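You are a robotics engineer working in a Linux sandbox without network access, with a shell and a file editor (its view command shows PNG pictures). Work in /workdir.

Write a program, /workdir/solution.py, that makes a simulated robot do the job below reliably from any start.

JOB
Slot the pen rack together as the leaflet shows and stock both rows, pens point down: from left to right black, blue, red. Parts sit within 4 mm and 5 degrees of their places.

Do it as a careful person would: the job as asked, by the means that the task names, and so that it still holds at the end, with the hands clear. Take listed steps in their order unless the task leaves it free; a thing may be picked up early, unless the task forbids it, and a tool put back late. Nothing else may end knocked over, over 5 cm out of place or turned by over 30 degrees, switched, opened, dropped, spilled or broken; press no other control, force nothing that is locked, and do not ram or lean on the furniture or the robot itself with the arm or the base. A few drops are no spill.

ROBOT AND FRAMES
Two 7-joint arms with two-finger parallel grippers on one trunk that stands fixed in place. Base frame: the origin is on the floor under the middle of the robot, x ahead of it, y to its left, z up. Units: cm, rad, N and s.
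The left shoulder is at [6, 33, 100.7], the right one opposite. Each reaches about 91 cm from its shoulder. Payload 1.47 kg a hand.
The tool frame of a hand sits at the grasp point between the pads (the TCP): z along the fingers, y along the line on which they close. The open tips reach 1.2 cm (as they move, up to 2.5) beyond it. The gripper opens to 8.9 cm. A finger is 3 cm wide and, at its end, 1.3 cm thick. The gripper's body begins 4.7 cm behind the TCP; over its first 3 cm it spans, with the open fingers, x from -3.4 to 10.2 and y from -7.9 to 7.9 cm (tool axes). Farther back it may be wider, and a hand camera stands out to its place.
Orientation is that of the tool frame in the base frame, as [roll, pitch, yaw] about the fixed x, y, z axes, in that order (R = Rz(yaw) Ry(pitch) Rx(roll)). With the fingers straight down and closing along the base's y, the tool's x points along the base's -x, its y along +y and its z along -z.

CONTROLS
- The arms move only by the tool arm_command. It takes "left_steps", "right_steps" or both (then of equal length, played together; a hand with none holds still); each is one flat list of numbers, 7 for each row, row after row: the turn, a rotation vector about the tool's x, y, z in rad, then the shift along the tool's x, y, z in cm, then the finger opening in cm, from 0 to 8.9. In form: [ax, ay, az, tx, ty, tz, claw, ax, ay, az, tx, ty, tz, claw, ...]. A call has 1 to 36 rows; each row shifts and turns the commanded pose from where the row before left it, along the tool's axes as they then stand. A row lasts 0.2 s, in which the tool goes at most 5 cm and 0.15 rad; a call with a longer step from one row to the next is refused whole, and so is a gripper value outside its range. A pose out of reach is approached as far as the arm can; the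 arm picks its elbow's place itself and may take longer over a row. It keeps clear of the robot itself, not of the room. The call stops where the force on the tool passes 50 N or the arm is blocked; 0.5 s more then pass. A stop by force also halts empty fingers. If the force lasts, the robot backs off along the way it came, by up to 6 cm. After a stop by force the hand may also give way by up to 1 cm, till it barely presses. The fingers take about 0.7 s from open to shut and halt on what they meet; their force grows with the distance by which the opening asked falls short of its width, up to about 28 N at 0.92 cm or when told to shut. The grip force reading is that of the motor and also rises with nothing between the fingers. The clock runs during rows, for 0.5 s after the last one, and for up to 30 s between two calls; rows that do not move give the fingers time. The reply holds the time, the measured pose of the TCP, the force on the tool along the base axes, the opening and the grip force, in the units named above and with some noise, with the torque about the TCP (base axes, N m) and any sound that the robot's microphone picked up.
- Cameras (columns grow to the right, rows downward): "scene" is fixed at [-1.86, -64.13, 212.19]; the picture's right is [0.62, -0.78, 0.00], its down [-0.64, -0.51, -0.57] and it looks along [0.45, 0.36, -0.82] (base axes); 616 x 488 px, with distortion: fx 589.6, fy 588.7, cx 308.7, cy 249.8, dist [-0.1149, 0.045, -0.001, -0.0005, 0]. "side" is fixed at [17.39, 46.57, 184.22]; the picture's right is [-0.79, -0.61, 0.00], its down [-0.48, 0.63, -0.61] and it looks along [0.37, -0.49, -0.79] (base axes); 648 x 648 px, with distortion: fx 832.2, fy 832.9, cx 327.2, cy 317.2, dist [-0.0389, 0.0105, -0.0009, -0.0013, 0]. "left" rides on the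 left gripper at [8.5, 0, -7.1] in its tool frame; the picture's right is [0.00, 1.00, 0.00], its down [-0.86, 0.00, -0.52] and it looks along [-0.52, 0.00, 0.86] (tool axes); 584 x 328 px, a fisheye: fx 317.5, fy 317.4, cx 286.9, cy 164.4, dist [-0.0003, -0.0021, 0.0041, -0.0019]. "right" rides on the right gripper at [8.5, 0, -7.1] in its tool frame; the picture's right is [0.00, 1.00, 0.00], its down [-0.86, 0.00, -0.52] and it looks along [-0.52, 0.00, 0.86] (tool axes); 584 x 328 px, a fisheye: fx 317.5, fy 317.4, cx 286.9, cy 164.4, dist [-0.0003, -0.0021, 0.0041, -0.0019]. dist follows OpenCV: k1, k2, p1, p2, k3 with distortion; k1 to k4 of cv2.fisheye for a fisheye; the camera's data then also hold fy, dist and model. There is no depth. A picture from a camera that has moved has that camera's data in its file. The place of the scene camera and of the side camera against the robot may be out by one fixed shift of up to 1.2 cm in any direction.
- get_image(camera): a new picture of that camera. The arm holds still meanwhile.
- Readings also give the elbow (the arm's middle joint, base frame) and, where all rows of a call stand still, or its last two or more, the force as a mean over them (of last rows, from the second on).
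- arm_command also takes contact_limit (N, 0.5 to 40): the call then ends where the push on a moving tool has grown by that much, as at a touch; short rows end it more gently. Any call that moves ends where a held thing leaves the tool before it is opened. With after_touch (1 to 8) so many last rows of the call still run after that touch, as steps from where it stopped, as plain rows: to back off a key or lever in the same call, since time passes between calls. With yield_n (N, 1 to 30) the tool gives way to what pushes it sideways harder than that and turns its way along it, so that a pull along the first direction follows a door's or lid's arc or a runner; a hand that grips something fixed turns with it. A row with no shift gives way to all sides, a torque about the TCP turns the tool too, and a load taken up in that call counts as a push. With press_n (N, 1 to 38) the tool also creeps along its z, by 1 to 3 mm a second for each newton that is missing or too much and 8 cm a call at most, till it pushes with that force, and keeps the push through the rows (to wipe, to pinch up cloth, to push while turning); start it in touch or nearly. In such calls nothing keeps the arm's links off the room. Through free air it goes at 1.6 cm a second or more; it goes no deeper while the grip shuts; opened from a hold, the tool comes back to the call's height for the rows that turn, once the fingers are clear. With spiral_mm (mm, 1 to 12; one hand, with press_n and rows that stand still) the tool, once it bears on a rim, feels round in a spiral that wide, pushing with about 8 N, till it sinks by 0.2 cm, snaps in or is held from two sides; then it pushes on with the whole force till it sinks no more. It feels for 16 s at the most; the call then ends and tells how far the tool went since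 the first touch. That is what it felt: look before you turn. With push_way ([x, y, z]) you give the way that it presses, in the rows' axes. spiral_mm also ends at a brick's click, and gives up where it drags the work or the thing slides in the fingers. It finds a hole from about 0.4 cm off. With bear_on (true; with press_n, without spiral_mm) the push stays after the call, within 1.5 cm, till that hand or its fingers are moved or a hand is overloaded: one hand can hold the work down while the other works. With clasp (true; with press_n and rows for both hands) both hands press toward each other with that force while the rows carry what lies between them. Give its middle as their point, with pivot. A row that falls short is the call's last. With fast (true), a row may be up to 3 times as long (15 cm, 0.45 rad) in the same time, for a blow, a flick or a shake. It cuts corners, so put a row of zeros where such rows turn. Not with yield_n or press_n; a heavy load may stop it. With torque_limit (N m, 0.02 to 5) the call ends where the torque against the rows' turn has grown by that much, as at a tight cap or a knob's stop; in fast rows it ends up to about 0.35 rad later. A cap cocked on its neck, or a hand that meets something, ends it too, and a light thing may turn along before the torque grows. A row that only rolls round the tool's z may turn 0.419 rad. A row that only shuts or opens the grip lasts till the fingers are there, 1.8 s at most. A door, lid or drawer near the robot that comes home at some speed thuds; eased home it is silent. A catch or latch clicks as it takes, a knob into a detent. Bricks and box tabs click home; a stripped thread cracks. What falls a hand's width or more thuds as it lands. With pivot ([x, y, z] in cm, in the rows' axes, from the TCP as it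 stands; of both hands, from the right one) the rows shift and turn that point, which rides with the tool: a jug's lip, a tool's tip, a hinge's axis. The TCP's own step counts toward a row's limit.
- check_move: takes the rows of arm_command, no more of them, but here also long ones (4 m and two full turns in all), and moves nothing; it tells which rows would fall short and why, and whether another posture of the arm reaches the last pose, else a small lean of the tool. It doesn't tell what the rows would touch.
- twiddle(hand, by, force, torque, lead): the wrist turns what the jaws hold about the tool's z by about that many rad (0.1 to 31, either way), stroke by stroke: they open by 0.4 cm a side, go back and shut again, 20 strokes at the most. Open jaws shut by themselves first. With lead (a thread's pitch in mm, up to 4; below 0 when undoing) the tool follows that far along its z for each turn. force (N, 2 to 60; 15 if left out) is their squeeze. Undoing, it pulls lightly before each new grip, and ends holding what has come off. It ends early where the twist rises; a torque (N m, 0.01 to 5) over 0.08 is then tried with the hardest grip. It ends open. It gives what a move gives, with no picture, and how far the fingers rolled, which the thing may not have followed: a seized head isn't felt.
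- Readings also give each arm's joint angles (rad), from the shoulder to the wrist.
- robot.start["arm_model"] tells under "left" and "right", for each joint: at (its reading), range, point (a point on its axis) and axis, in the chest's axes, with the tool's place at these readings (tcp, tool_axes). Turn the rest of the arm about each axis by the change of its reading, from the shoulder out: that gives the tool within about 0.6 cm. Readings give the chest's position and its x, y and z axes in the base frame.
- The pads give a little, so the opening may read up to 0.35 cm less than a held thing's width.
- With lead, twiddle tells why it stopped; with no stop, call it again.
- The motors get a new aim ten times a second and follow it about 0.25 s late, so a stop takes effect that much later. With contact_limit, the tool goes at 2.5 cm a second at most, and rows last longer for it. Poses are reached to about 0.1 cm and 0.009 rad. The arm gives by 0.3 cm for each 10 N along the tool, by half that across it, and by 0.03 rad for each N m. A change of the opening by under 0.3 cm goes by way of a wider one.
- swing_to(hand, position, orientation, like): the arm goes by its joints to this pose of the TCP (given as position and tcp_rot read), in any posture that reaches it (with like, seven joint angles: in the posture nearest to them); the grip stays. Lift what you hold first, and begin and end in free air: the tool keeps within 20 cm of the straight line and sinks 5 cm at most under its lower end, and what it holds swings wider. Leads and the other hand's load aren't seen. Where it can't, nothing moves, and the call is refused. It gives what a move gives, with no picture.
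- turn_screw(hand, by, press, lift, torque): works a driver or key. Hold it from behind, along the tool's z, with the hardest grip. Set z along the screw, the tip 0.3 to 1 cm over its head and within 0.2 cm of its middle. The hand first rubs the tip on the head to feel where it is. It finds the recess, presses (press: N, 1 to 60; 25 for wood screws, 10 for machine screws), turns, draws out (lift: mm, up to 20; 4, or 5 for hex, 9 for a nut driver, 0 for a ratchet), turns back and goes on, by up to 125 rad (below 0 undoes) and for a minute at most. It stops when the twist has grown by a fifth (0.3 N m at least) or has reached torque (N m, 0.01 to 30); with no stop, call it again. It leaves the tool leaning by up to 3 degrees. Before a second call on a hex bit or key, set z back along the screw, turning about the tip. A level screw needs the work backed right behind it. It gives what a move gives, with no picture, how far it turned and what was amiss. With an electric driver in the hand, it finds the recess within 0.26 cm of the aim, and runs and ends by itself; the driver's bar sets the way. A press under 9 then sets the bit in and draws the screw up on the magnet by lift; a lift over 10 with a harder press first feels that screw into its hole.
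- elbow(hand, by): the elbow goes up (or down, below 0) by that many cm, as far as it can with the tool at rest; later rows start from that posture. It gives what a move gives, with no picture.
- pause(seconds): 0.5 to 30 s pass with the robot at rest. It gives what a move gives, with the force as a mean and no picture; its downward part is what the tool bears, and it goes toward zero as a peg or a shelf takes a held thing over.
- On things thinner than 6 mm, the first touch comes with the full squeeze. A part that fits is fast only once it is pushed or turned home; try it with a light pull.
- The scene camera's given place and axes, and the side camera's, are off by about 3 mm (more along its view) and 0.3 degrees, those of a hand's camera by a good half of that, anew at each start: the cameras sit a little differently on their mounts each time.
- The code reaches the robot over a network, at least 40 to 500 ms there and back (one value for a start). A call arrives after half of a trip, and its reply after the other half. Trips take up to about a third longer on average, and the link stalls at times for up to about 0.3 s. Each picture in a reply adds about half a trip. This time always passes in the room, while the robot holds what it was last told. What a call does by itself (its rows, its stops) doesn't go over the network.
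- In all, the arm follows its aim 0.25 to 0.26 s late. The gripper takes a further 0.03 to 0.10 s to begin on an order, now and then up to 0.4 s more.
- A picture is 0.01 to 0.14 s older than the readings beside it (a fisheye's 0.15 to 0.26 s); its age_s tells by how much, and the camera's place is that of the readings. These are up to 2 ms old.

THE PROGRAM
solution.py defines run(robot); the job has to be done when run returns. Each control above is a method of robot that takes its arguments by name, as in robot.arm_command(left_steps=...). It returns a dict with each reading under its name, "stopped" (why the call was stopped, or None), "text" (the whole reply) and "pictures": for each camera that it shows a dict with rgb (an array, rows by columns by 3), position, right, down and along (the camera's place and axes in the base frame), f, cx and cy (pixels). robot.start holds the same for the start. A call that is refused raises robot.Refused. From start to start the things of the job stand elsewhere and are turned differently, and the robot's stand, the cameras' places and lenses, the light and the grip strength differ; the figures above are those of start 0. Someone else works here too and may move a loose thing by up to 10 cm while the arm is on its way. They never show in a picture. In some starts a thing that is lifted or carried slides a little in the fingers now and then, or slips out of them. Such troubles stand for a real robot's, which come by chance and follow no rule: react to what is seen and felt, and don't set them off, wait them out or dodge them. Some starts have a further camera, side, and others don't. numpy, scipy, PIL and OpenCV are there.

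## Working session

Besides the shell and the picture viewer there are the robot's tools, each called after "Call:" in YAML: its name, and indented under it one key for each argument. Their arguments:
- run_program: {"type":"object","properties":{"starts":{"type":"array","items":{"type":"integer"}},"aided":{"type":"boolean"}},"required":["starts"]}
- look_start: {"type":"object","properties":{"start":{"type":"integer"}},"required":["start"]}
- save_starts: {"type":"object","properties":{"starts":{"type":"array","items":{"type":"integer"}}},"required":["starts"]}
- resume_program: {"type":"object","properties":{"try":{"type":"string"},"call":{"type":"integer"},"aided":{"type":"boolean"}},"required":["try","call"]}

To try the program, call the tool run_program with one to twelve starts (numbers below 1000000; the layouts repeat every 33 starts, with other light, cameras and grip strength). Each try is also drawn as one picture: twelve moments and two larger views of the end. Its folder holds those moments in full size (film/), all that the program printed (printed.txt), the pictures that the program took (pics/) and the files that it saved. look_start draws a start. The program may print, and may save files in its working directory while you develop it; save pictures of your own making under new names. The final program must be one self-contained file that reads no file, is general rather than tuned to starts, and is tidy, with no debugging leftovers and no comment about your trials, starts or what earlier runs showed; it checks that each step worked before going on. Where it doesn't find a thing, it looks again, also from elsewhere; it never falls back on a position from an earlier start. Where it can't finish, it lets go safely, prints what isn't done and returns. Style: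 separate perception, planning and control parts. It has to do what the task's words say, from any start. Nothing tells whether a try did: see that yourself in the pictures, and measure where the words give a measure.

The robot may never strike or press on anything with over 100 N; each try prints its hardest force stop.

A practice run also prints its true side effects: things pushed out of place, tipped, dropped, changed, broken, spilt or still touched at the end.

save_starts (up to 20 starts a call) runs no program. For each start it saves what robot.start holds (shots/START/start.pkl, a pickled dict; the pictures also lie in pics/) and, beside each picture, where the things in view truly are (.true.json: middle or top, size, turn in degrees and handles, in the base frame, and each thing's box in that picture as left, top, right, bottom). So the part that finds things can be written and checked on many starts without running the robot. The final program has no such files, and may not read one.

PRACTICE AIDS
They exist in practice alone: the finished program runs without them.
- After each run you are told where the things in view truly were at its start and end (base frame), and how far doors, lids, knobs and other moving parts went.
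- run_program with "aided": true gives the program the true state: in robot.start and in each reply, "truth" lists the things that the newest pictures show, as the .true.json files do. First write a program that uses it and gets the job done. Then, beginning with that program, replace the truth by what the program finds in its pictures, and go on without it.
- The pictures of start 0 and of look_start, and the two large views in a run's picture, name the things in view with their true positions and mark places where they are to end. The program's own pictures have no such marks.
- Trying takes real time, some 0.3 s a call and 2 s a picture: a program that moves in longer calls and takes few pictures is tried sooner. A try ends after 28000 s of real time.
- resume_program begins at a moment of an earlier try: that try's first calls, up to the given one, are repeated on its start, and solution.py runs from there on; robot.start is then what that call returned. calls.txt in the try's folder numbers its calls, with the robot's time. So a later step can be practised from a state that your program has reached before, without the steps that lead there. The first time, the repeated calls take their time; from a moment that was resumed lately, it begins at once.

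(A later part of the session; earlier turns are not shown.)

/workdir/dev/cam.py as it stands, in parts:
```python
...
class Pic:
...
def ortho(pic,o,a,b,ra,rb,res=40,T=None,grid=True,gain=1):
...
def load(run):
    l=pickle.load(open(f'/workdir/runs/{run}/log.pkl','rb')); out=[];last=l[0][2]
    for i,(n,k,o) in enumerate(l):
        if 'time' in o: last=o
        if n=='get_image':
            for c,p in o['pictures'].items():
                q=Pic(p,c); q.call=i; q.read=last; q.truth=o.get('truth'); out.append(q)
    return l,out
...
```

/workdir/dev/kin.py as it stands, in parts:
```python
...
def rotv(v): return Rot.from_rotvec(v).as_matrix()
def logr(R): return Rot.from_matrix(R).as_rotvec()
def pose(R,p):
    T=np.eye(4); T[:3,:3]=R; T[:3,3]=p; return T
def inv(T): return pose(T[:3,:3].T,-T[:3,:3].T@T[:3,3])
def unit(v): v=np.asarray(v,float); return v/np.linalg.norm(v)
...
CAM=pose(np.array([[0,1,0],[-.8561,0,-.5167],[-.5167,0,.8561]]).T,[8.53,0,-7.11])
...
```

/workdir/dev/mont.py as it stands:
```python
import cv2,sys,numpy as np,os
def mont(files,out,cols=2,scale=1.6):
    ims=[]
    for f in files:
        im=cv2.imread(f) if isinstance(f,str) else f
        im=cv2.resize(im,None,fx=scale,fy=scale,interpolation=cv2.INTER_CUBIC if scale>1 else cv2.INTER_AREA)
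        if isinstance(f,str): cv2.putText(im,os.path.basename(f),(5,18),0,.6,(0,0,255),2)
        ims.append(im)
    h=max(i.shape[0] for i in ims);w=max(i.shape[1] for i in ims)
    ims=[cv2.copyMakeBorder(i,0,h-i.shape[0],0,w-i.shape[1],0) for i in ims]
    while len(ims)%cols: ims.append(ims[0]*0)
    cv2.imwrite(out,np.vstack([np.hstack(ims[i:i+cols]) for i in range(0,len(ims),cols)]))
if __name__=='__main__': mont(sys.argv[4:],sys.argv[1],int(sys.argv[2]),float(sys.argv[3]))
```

```bash
cd /workdir; ls -lt --time-style=full-iso runs/*/solution.py runs/*/log.pkl | head -4;  cat runs/007*/printed.txt
```

```text
-rw-r--r-- 1 agent agent  3572640 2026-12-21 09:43:15.373554327 +0000 runs/007_start1/log.pkl
-rw-r--r-- 1 agent agent  3564967 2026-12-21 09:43:00.431418771 +0000 runs/007_start4/log.pkl
-rw-r--r-- 1 agent agent     5994 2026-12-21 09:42:00.324967996 +0000 runs/007_start1/solution.py
-rw-r--r-- 1 agent agent     5994 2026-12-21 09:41:57.392968636 +0000 runs/007_start4/solution.py
left go [ 43.29  26.43 116.07] err [ 0.1   0.06 -0.19] [-0.001 -0.002 -0.   ] q [ 1.14 -0.42 -0.71  1.78 -0.27  1.69 -2.7 ] t 1.1 []
left go [ 50.  30. 108.] err [-0.19 -0.05 -0.07] [ 0.001  0.005 -0.   ] q [ 1.15 -0.25 -0.95  1.86 -0.2   1.44 -2.9 ] t 2.6 []
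left swing [-0.01 -0.01 -0.03] [ 0.35  0.41 -0.02  1.46  0.01  1.27  0.32] 7.3 None
right swing [ 0.03  0.05 -0.08] [ 0.08  0.3  -0.15  1.62  0.04  1.22 -0.08] 11.1 None
step [0, 0, 0, 0, 0, 0] {}
12.1 [62.01, 14.01, 97.98] [3.14, 0.002, -0.003] [62.03, -35.99, 97.95] [3.138, 0.0, 0.0]
step [0, 0, 0, 0.025, 0, 0] {}
13.2 [62.01, 14.01, 97.98] [3.14, 0.002, -0.003] [62.03, -35.99, 97.95] [3.138, 0.0, 0.0]
14.3 [62.01, 14.0, 97.98] [3.14, 0.002, -0.003] [62.03, -36.0, 98.08] [3.138, 0.0, 0.0]
15.3 [62.02, 13.9, 98.0] [3.14, 0.002, -0.003] [62.02, -35.99, 98.08] [3.138, 0.0, 0.0]
16.4 [62.04, 13.95, 98.03] [3.14, 0.002, -0.003] [62.13, -36.04, 97.95] [3.138, 0.0, 0.0]
17.4 [62.12, 13.9, 97.92] [3.14, 0.002, -0.003] [62.12, -36.03, 97.97] [3.138, 0.0, 0.0]
18.4 [62.12, 13.9, 97.93] [3.14, 0.002, -0.003] [62.12, -36.03, 97.97] [3.138, 0.0, 0.0]
19.4 [62.12, 13.9, 97.92] [3.14, 0.002, -0.003] [62.16, -35.95, 97.97] [3.138, 0.0, 0.0]
20.5 [62.17, 14.01, 97.95] [3.14, 0.002, -0.002] [62.16, -35.95, 97.96] [3.138, 0.0, 0.0]
21.5 [62.24, 14.1, 97.95] [3.14, 0.002, -0.003] [62.16, -35.95, 97.97] [3.138, 0.0, 0.0]
22.5 [62.24, 14.09, 97.94] [3.14, 0.002, -0.003] [62.16, -35.95, 97.97] [3.138, 0.0, 0.0]
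23.5 [62.24, 14.09, 97.94] [3.14, 0.002, -0.003] [62.27, -36.0, 97.94] [3.138, 0.0, 0.0]
24.5 [62.23, 14.09, 98.04] [3.14, 0.002, -0.003] [62.27, -35.99, 97.95] [3.138, 0.0, 0.0]
step [0, 0, 0, 0, 0.025, 0] {}
25.6 [62.32, 14.01, 98.04] [3.14, 0.002, -0.003] [62.27, -35.99, 97.94] [3.138, 0.0, 0.0]
26.6 [62.39, 13.97, 97.94] [3.14, 0.002, -0.003] [62.24, -36.01, 98.08] [3.138, 0.0, 0.0]
27.7 [62.24, 13.93, 97.97] [3.14, 0.002, -0.003] [62.26, -36.01, 97.99] [3.138, 0.0, 0.0]
28.7 [62.25, 13.94, 97.96] [3.14, 0.002, -0.003] [62.25, -36.01, 97.99] [3.138, 0.0, 0.0]
29.8 [62.28, 13.8, 97.95] [3.14, 0.002, -0.003] [62.28, -36.08, 98.04] [3.138, 0.0, 0.0]
30.8 [62.28, 13.81, 97.95] [3.14, 0.002, -0.003] [62.29, -36.08, 97.99] [3.138, 0.0, 0.0]
31.8 [62.28, 13.81, 97.95] [3.14, 0.002, -0.003] [62.24, -36.15, 98.01] [3.138, 0.0, 0.0]
32.8 [62.15, 13.76, 97.94] [3.14, 0.002, -0.003] [62.24, -36.14, 98.01] [3.138, 0.0, 0.0]
33.8 [62.16, 13.77, 97.93] [3.14, 0.002, -0.003] [62.2, -36.24, 98.1] [3.138, 0.0, 0.0]
34.8 [62.21, 13.87, 97.93] [3.14, 0.002, -0.002] [62.2, -36.23, 98.08] [3.138, 0.0, 0.0]
35.8 [62.21, 13.86, 97.93] [3.14, 0.002, -0.003] [62.22, -36.24, 97.99] [3.138, 0.0, 0.0]
36.9 [62.25, 13.7, 97.95] [3.14, 0.002, -0.003] [62.22, -36.24, 98.0] [3.138, 0.0, 0.0]
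step [0, 0, 0, 0, 0, 0.025] {}
38.0 [62.29, 13.81, 97.97] [3.14, 0.002, -0.002] [62.24, -36.14, 98.0] [3.138, 0.0, 0.0]
39.0 [62.2, 13.86, 98.07] [3.14, 0.002, -0.003] [62.2, -36.24, 98.01] [3.138, 0.0, 0.0]
40.0 [62.23, 13.8, 97.9] [3.14, 0.002, -0.003] [62.21, -36.23, 98.0] [3.138, 0.0, 0.0]
41.1 [62.23, 13.85, 97.81] [3.14, 0.002, -0.003] [62.21, -36.24, 98.0] [3.138, 0.0, 0.0]
42.3 [62.23, 13.85, 97.81] [3.14, 0.002, -0.003] [62.2, -36.24, 97.87] [3.138, 0.0, 0.0]
43.3 [62.15, 13.72, 97.82] [3.14, 0.002, -0.003] [62.2, -36.25, 97.88] [3.138, 0.0, 0.0]
44.4 [62.16, 13.74, 97.83] [3.14, 0.002, -0.003] [62.3, -36.13, 97.89] [3.138, 0.0, 0.002]
45.4 [62.16, 13.75, 97.72] [3.14, 0.002, -0.003] [62.39, -36.1, 97.9] [3.138, 0.0, 0.0]
step [0, 0, 0, 0, 0, 0.5] {}
46.4 [62.17, 13.71, 97.23] [3.14, 0.002, -0.003] [62.31, -36.04, 97.35] [3.14, 0.0, 0.0]
47.4 [62.18, 13.72, 96.72] [3.14, 0.002, -0.003] [62.34, -36.2, 96.84] [3.138, 0.0, 0.0]
48.5 [62.19, 13.74, 96.27] [3.14, 0.002, -0.003] [62.35, -36.16, 96.36] [3.138, 0.0, 0.0]
49.5 [62.32, 13.67, 95.75] [3.14, 0.002, -0.003] [62.34, -36.15, 95.79] [3.138, 0.0, 0.0]
50.5 [62.24, 13.73, 95.36] [3.14, 0.002, -0.003] [62.24, -36.16, 95.41] [3.138, 0.0, 0.0]
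51.6 [62.27, 13.73, 94.87] [3.14, 0.002, -0.003] [62.26, -36.15, 94.78] [3.138, 0.0, 0.0]
step [0, 0, 0.002, 0, 0, 0] {}
52.6 [62.26, 13.73, 94.9] [3.14, 0.002, -0.003] [62.27, -36.16, 94.81] [3.138, 0.0, 0.0]
53.6 [62.26, 13.73, 94.9] [3.14, 0.002, -0.003] [62.17, -36.12, 94.79] [3.138, 0.0, 0.0]
54.6 [62.26, 13.73, 94.9] [3.14, 0.002, -0.003] [62.17, -36.13, 94.8] [3.138, 0.0, -0.009]
55.6 [62.33, 13.8, 94.93] [3.14, 0.002, -0.003] [62.21, -36.26, 94.82] [3.138, 0.0, -0.009]
56.6 [62.27, 13.71, 94.9] [3.14, 0.002, -0.012] [62.21, -36.25, 94.82] [3.138, 0.0, -0.009]
57.7 [62.27, 13.71, 94.9] [3.14, 0.002, -0.01] [62.21, -36.25, 94.82] [3.138, 0.0, -0.009]
58.7 [62.2, 13.78, 95.02] [3.14, 0.002, -0.01] [62.21, -36.25, 94.82] [3.138, 0.0, -0.009]
59.7 [62.2, 13.78, 94.99] [3.14, 0.002, -0.01] [62.21, -36.25, 94.82] [3.138, 0.0, -0.018]
60.7 [62.28, 13.73, 94.96] [3.14, 0.002, -0.021] [62.21, -36.25, 94.82] [3.138, 0.0, -0.018]
61.8 [62.29, 13.73, 94.98] [3.14, 0.002, -0.02] [62.31, -36.3, 94.91] [3.138, 0.0, -0.018]
step [0.002, 0, 0, 0, 0, 0] {}
62.9 [62.29, 13.74, 94.88] [3.14, 0.002, -0.02] [62.3, -36.29, 94.9] [3.138, 0.0, -0.018]
63.9 [62.29, 13.74, 94.89] [3.14, 0.002, -0.02] [62.3, -36.29, 94.9] [3.138, 0.0, -0.018]
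64.9 [62.19, 13.76, 94.93] [-3.135, -0.003, -0.021] [62.22, -36.24, 94.81] [-3.136, -0.005, -0.018]
65.9 [62.18, 13.77, 94.9] [-3.135, -0.002, -0.019] [62.23, -36.24, 94.82] [-3.136, -0.005, -0.018]
67.0 [62.19, 13.77, 94.79] [-3.135, -0.002, -0.019] [62.29, -36.23, 94.86] [-3.133, 0.004, -0.017]
68.0 [62.25, 13.89, 94.89] [-3.135, -0.003, -0.019] [62.19, -36.2, 94.83] [-3.133, 0.004, -0.017]
left go [ 41.18  21.12 114.68] err [-0.04  0.05 -0.08] [-0.001 -0.002  0.002] q [ 1.38 -0.51 -0.74  1.84 -0.34  1.68 -2.47] t 1.0 []
left go [ 50.  30. 108.] err [ 0.08 -0.06  0.03] [ 0.001  0.004 -0.002] q [ 1.47 -0.41 -1.15  1.83 -0.37  1.49 -2.76] t 2.4 []
left swing [ 0.02  0.01 -0.01] [ 0.33  0.41 -0.    1.46 -0.    1.27  0.33] 6.7 None
right swing [-0.01 -0.01  0.07] [ 0.05  0.3  -0.13  1.62  0.04  1.22 -0.08] 10.4 None
step [0, 0, 0, 0, 0, 0] {}
11.2 [62.01, 13.99, 98.01] [-3.136, -0.002, 0.0] [61.98, -36.01, 98.06] [-3.138, 0.0, -0.002]
step [0, 0, 0, 0.025, 0, 0] {}
12.0 [62.01, 13.99, 98.01] [-3.136, -0.002, 0.0] [61.98, -36.01, 98.06] [-3.138, 0.0, -0.002]
12.8 [62.01, 13.99, 98.01] [-3.136, -0.002, 0.0] [61.98, -36.01, 98.06] [-3.138, 0.0, -0.002]
13.6 [62.08, 14.05, 98.03] [-3.136, -0.002, 0.0] [61.98, -36.0, 98.06] [-3.138, 0.0, -0.002]
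14.5 [62.07, 14.04, 98.02] [-3.136, -0.002, 0.0] [61.99, -36.01, 98.06] [-3.138, 0.0, -0.002]
15.3 [62.07, 14.04, 98.03] [-3.136, -0.002, 0.0] [62.11, -36.02, 98.01] [-3.138, 0.0, -0.002]
16.1 [62.07, 14.04, 98.02] [-3.136, -0.002, 0.0] [62.08, -36.0, 97.99] [-3.138, 0.0, -0.002]
16.9 [62.07, 14.04, 98.02] [-3.136, -0.002, 0.0] [62.09, -36.0, 97.98] [-3.138, 0.0, -0.002]
17.8 [62.18, 14.08, 98.02] [-3.136, -0.002, 0.0] [62.09, -36.0, 97.99] [-3.138, 0.0, -0.002]
18.6 [62.21, 14.0, 98.01] [-3.136, 0.0, 0.0] [62.18, -35.95, 97.98] [-3.138, 0.0, -0.002]
19.4 [62.22, 14.0, 98.01] [-3.136, -0.002, 0.0] [62.17, -35.96, 97.99] [-3.138, 0.0, -0.002]
20.2 [62.22, 14.0, 98.02] [-3.136, -0.002, 0.0] [62.22, -36.06, 97.98] [-3.138, 0.0, -0.002]
21.0 [62.22, 14.0, 98.01] [-3.136, -0.002, 0.0] [62.21, -36.05, 97.98] [-3.138, 0.0, -0.002]
step [0, 0, 0, 0, 0.025, 0] {}
21.8 [62.22, 14.0, 98.01] [-3.136, -0.002, 0.0] [62.21, -36.05, 97.98] [-3.138, 0.0, -0.002]
22.7 [62.22, 14.0, 98.01] [-3.136, -0.002, 0.0] [62.21, -36.05, 97.98] [-3.138, 0.0, -0.002]
23.5 [62.28, 13.93, 98.02] [-3.136, 0.0, 0.0] [62.21, -36.05, 97.98] [-3.138, 0.0, -0.002]
24.3 [62.29, 13.94, 98.02] [-3.136, -0.002, 0.0] [62.21, -36.05, 97.98] [-3.138, 0.0, -0.002]
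25.1 [62.29, 13.94, 98.03] [-3.136, -0.002, 0.0] [62.21, -36.05, 97.98] [-3.138, 0.0, -0.002]
25.9 [62.18, 13.83, 98.03] [-3.136, -0.002, 0.0] [62.28, -36.14, 97.96] [-3.138, 0.0, -0.002]
26.7 [62.18, 13.84, 98.03] [-3.136, -0.002, 0.0] [62.28, -36.13, 97.97] [-3.138, 0.0, -0.002]
27.5 [62.18, 13.84, 98.02] [-3.136, -0.002, 0.0] [62.28, -36.13, 97.97] [-3.138, 0.0, -0.002]
28.4 [62.22, 13.78, 98.01] [-3.136, 0.0, 0.0] [62.28, -36.13, 97.97] [-3.138, 0.0, -0.002]
29.2 [62.23, 13.79, 98.01] [-3.136, -0.002, 0.0] [62.19, -36.19, 98.06] [-3.138, 0.0, -0.002]
30.0 [62.23, 13.79, 98.02] [-3.136, -0.002, 0.0] [62.2, -36.18, 98.04] [-3.138, 0.0, -0.002]
30.8 [62.22, 13.79, 98.02] [-3.136, -0.002, 0.0] [62.25, -36.3, 97.95] [-3.138, 0.0, -0.002]
step [0, 0, 0, 0, 0, 0.025] {}
31.6 [62.23, 13.79, 98.01] [-3.136, -0.002, 0.0] [62.25, -36.29, 97.97] [-3.138, 0.0, -0.002]
32.5 [62.23, 13.79, 98.02] [-3.136, -0.002, 0.0] [62.25, -36.29, 97.96] [-3.138, 0.0, -0.002]
33.3 [62.26, 13.77, 97.91] [-3.136, 0.0, 0.0] [62.25, -36.29, 97.96] [-3.138, 0.0, -0.002]
34.1 [62.26, 13.77, 97.91] [-3.136, -0.002, 0.0] [62.25, -36.29, 97.96] [-3.138, 0.0, -0.002]
34.9 [62.26, 13.77, 97.92] [-3.136, -0.002, 0.0] [62.25, -36.26, 97.83] [-3.138, 0.0, -0.002]
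35.7 [62.26, 13.77, 97.92] [-3.136, -0.002, 0.0] [62.25, -36.26, 97.84] [-3.138, 0.0, -0.002]
36.5 [62.29, 13.68, 97.81] [-3.134, 0.0, 0.0] [62.24, -36.26, 97.84] [-3.138, 0.0, -0.002]
37.3 [62.26, 13.78, 97.81] [-3.136, -0.001, 0.0] [62.25, -36.26, 97.84] [-3.138, 0.0, -0.002]
step [0, 0, 0, 0, 0, 0.5] {}
38.2 [62.27, 13.76, 97.32] [-3.136, -0.001, 0.0] [62.24, -36.26, 97.33] [-3.138, 0.002, -0.002]
39.0 [62.18, 13.69, 96.84] [-3.14, -0.002, 0.0] [62.26, -36.27, 96.87] [-3.138, 0.0, -0.002]
39.8 [62.2, 13.77, 96.34] [3.142, -0.004, 0.001] [62.26, -36.27, 96.36] [-3.138, 0.0, -0.002]
40.6 [62.2, 13.79, 95.81] [3.142, -0.002, 0.001] [62.25, -36.26, 95.9] [-3.138, 0.002, -0.002]
41.4 [62.24, 13.78, 95.33] [3.142, -0.004, 0.001] [62.28, -36.26, 95.39] [-3.138, 0.0, -0.002]
42.2 [62.25, 13.79, 94.79] [3.142, -0.004, 0.001] [62.28, -36.26, 94.87] [-3.138, 0.0, -0.002]
step [0, 0, 0.002, 0, 0, 0] {}
43.1 [62.25, 13.79, 94.81] [3.142, -0.004, 0.001] [62.28, -36.26, 94.88] [-3.138, 0.0, -0.002]
43.9 [62.25, 13.79, 94.81] [3.142, -0.004, 0.001] [62.29, -36.27, 94.88] [-3.138, 0.0, -0.002]
44.7 [62.25, 13.78, 94.81] [-3.142, -0.004, -0.007] [62.29, -36.26, 94.88] [-3.138, 0.0, -0.002]
45.5 [62.25, 13.79, 94.81] [-3.142, -0.004, -0.007] [62.28, -36.26, 94.88] [-3.138, 0.0, -0.011]
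46.4 [62.25, 13.79, 94.81] [-3.142, -0.004, -0.007] [62.28, -36.26, 94.88] [-3.138, 0.0, -0.011]
47.2 [62.25, 13.79, 94.81] [-3.142, -0.004, -0.007] [62.24, -36.18, 94.88] [-3.138, 0.0, -0.011]
48.0 [62.25, 13.79, 94.81] [-3.142, -0.004, -0.007] [62.24, -36.19, 94.88] [-3.138, 0.0, -0.011]
48.9 [62.25, 13.78, 94.81] [-3.141, -0.003, -0.017] [62.24, -36.19, 94.88] [-3.138, 0.0, -0.011]
49.7 [62.25, 13.79, 94.81] [-3.141, -0.003, -0.016] [62.24, -36.19, 94.89] [-3.138, 0.0, -0.019]
50.5 [62.25, 13.79, 94.81] [-3.141, -0.003, -0.016] [62.24, -36.19, 94.89] [-3.138, 0.0, -0.019]
step [0.002, 0, 0, 0, 0, 0] {}
51.3 [62.25, 13.78, 94.81] [-3.141, -0.003, -0.016] [62.24, -36.19, 94.88] [-3.138, 0.0, -0.019]
52.1 [62.25, 13.78, 94.78] [-3.135, 0.002, -0.016] [62.24, -36.19, 94.89] [-3.138, 0.0, -0.019]
53.0 [62.26, 13.78, 94.81] [-3.135, 0.002, -0.016] [62.24, -36.19, 94.89] [-3.138, 0.0, -0.019]
53.8 [62.25, 13.77, 94.91] [-3.135, 0.002, -0.016] [62.23, -36.19, 94.77] [-3.138, 0.0, -0.019]
54.6 [62.24, 13.77, 94.9] [-3.135, 0.002, -0.016] [62.23, -36.19, 94.77] [-3.138, 0.0, -0.019]
55.4 [62.24, 13.77, 94.9] [-3.135, 0.002, -0.016] [62.24, -36.2, 94.78] [-3.131, 0.005, -0.019]
```

```bash
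cd /workdir; cat > dev/t4.py <<'E'
from cam import *
from mont import mont
l,P=load('006_start1')
def tr(p,n): return [t for t in p.truth if t['name']==n]
print(tr(P[27],'header panel'),tr(P[13],'side panel'))
mont([ortho(P[27],[62.6,8.65,83.8],X,Z,(-10,10),(-2,14),45,gain=1.3),ortho(P[13],[60.1,8.75,83.75],X,Z,(-10,10),(-2,14),45,gain=1.3)],'v/a.png',2,1)
l,Q=load('005_start1')
d=unit([57.8-42,-13.7+25,0]); s=np.cross(d,Z)
d2=unit([54.5-42,-21.1+25,0]); s2=np.cross(d2,Z)
mont([ortho(Q[17],[54.5,-21.1,74],s2,Z,(-3,3),(3,16),70,gain=1.3),ortho(Q[17],[58.6,-23.3,74],s2,Z,(-3,3),(3,16),70,gain=1.3),ortho(Q[16],[58.3,-18.4,79],rotv([0,0,np.radians(-25)])@-Y,rotv([0,0,np.radians(-25)])@X,(-7,7),(-6,6),70,gain=1.3)],'v/b.png',3,1)
for s in range(33):
    st=pickle.load(open(f'shots/{s}/start.pkl','rb')); out=[]
    for h in('left','right'):
        p=Pic(st['pictures'][h]); T=pose(Rot.from_euler('xyz',st[h+'_tcp_rot']).as_matrix(),st[h+'_position']); D=inv(T)@p.T
        out+=[D[:3,3].round(2),np.degrees(logr(CAM[:3,:3].T@D[:3,:3])).round(2)]
    if s<12: print(s,*out,p.f,p.c,p.k)
E
python3 dev/t4.py
```

```text
[{'name': 'header panel', 'centre': [62.6, 8.9, 90.1], 'size': [17.6, 0.5, 12.5], 'yaw': -180.0, 'tilt': 0, 'foot_top_z': [83.8, 96.4]}] [{'name': 'side panel', 'centre': [60.1, 9.0, 90.0], 'size': [0.5, 12.9, 12.4], 'yaw': -90.0, 'tilt': 0, 'foot_top_z': [83.8, 96.2]}, {'name': 'side panel', 'centre': [63.1, 25.2, 80.8], 'size': [0.5, 12.9, 12.4], 'yaw': -177.0, 'tilt': 7, 'foot_top_z': [74.6, 87.0]}]
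0 [ 8.53  0.16 -7.11] [-0.   -0.02  0.  ] [ 8.45  0.   -7.1 ] [0.02 0.05 0.06] [317.5 317.4] [286.9 164.4] [-0.    -0.002  0.004 -0.002]
1 [ 8.57 -0.11 -7.12] [-0.04  0.08  0.04] [ 8.5   0.03 -7.07] [-0.03  0.01  0.02] [317.5 317.4] [286.9 164.4] [-0.    -0.002  0.004 -0.002]
2 [ 8.35  0.05 -7.12] [0.04 0.03 0.03] [ 8.5  -0.04 -7.08] [ 0.06  0.02 -0.05] [317.5 317.4] [286.9 164.4] [-0.    -0.002  0.004 -0.002]
3 [ 8.35 -0.02 -7.09] [-0.01 -0.06 -0.03] [ 8.52 -0.02 -7.09] [-0.03 -0.03  0.  ] [317.5 317.4] [286.9 164.4] [-0.    -0.002  0.004 -0.002]
4 [ 8.51 -0.21 -7.12] [-0.16  0.06 -0.06] [ 8.54 -0.01 -7.07] [-0.09 -0.02 -0.06] [317.5 317.4] [286.9 164.4] [-0.    -0.002  0.004 -0.002]
5 [ 8.6  -0.14 -7.13] [-0.06  0.11  0.02] [ 8.52  0.04 -7.09] [-0.06  0.04  0.06] [317.5 317.4] [286.9 164.4] [-0.    -0.002  0.004 -0.002]
6 [ 8.52  0.14 -7.11] [-0.03  0.2  -0.06] [ 8.48 -0.02 -7.09] [-0.03  0.16  0.04] [317.5 317.4] [286.9 164.4] [-0.    -0.002  0.004 -0.002]
7 [ 8.61  0.11 -7.14] [-0.04 -0.12 -0.12] [ 8.5   0.04 -7.08] [-0.03 -0.13 -0.11] [317.5 317.4] [286.9 164.4] [-0.    -0.002  0.004 -0.002]
8 [ 8.54  0.11 -7.12] [-0.02  0.02  0.03] [ 8.49  0.   -7.09] [-0.02  0.01  0.03] [317.5 317.4] [286.9 164.4] [-0.    -0.002  0.004 -0.002]
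9 [ 8.34 -0.09 -7.09] [-0.06 -0.08  0.02] [ 8.53 -0.   -7.12] [-0.06 -0.08 -0.02] [317.5 317.4] [286.9 164.4] [-0.    -0.002  0.004 -0.002]
10 [ 8.63 -0.05 -7.12] [ 0.01  0.03 -0.  ] [ 8.53  0.03 -7.09] [ 0.01 -0.02  0.05] [317.5 317.4] [286.9 164.4] [-0.    -0.002  0.004 -0.002]
11 [ 8.53  0.15 -7.12] [-0.13  0.05 -0.12] [ 8.5  -0.02 -7.1 ] [-0.11  0.06 -0.07] [317.5 317.4] [286.9 164.4] [-0.    -0.002  0.004 -0.002]
```

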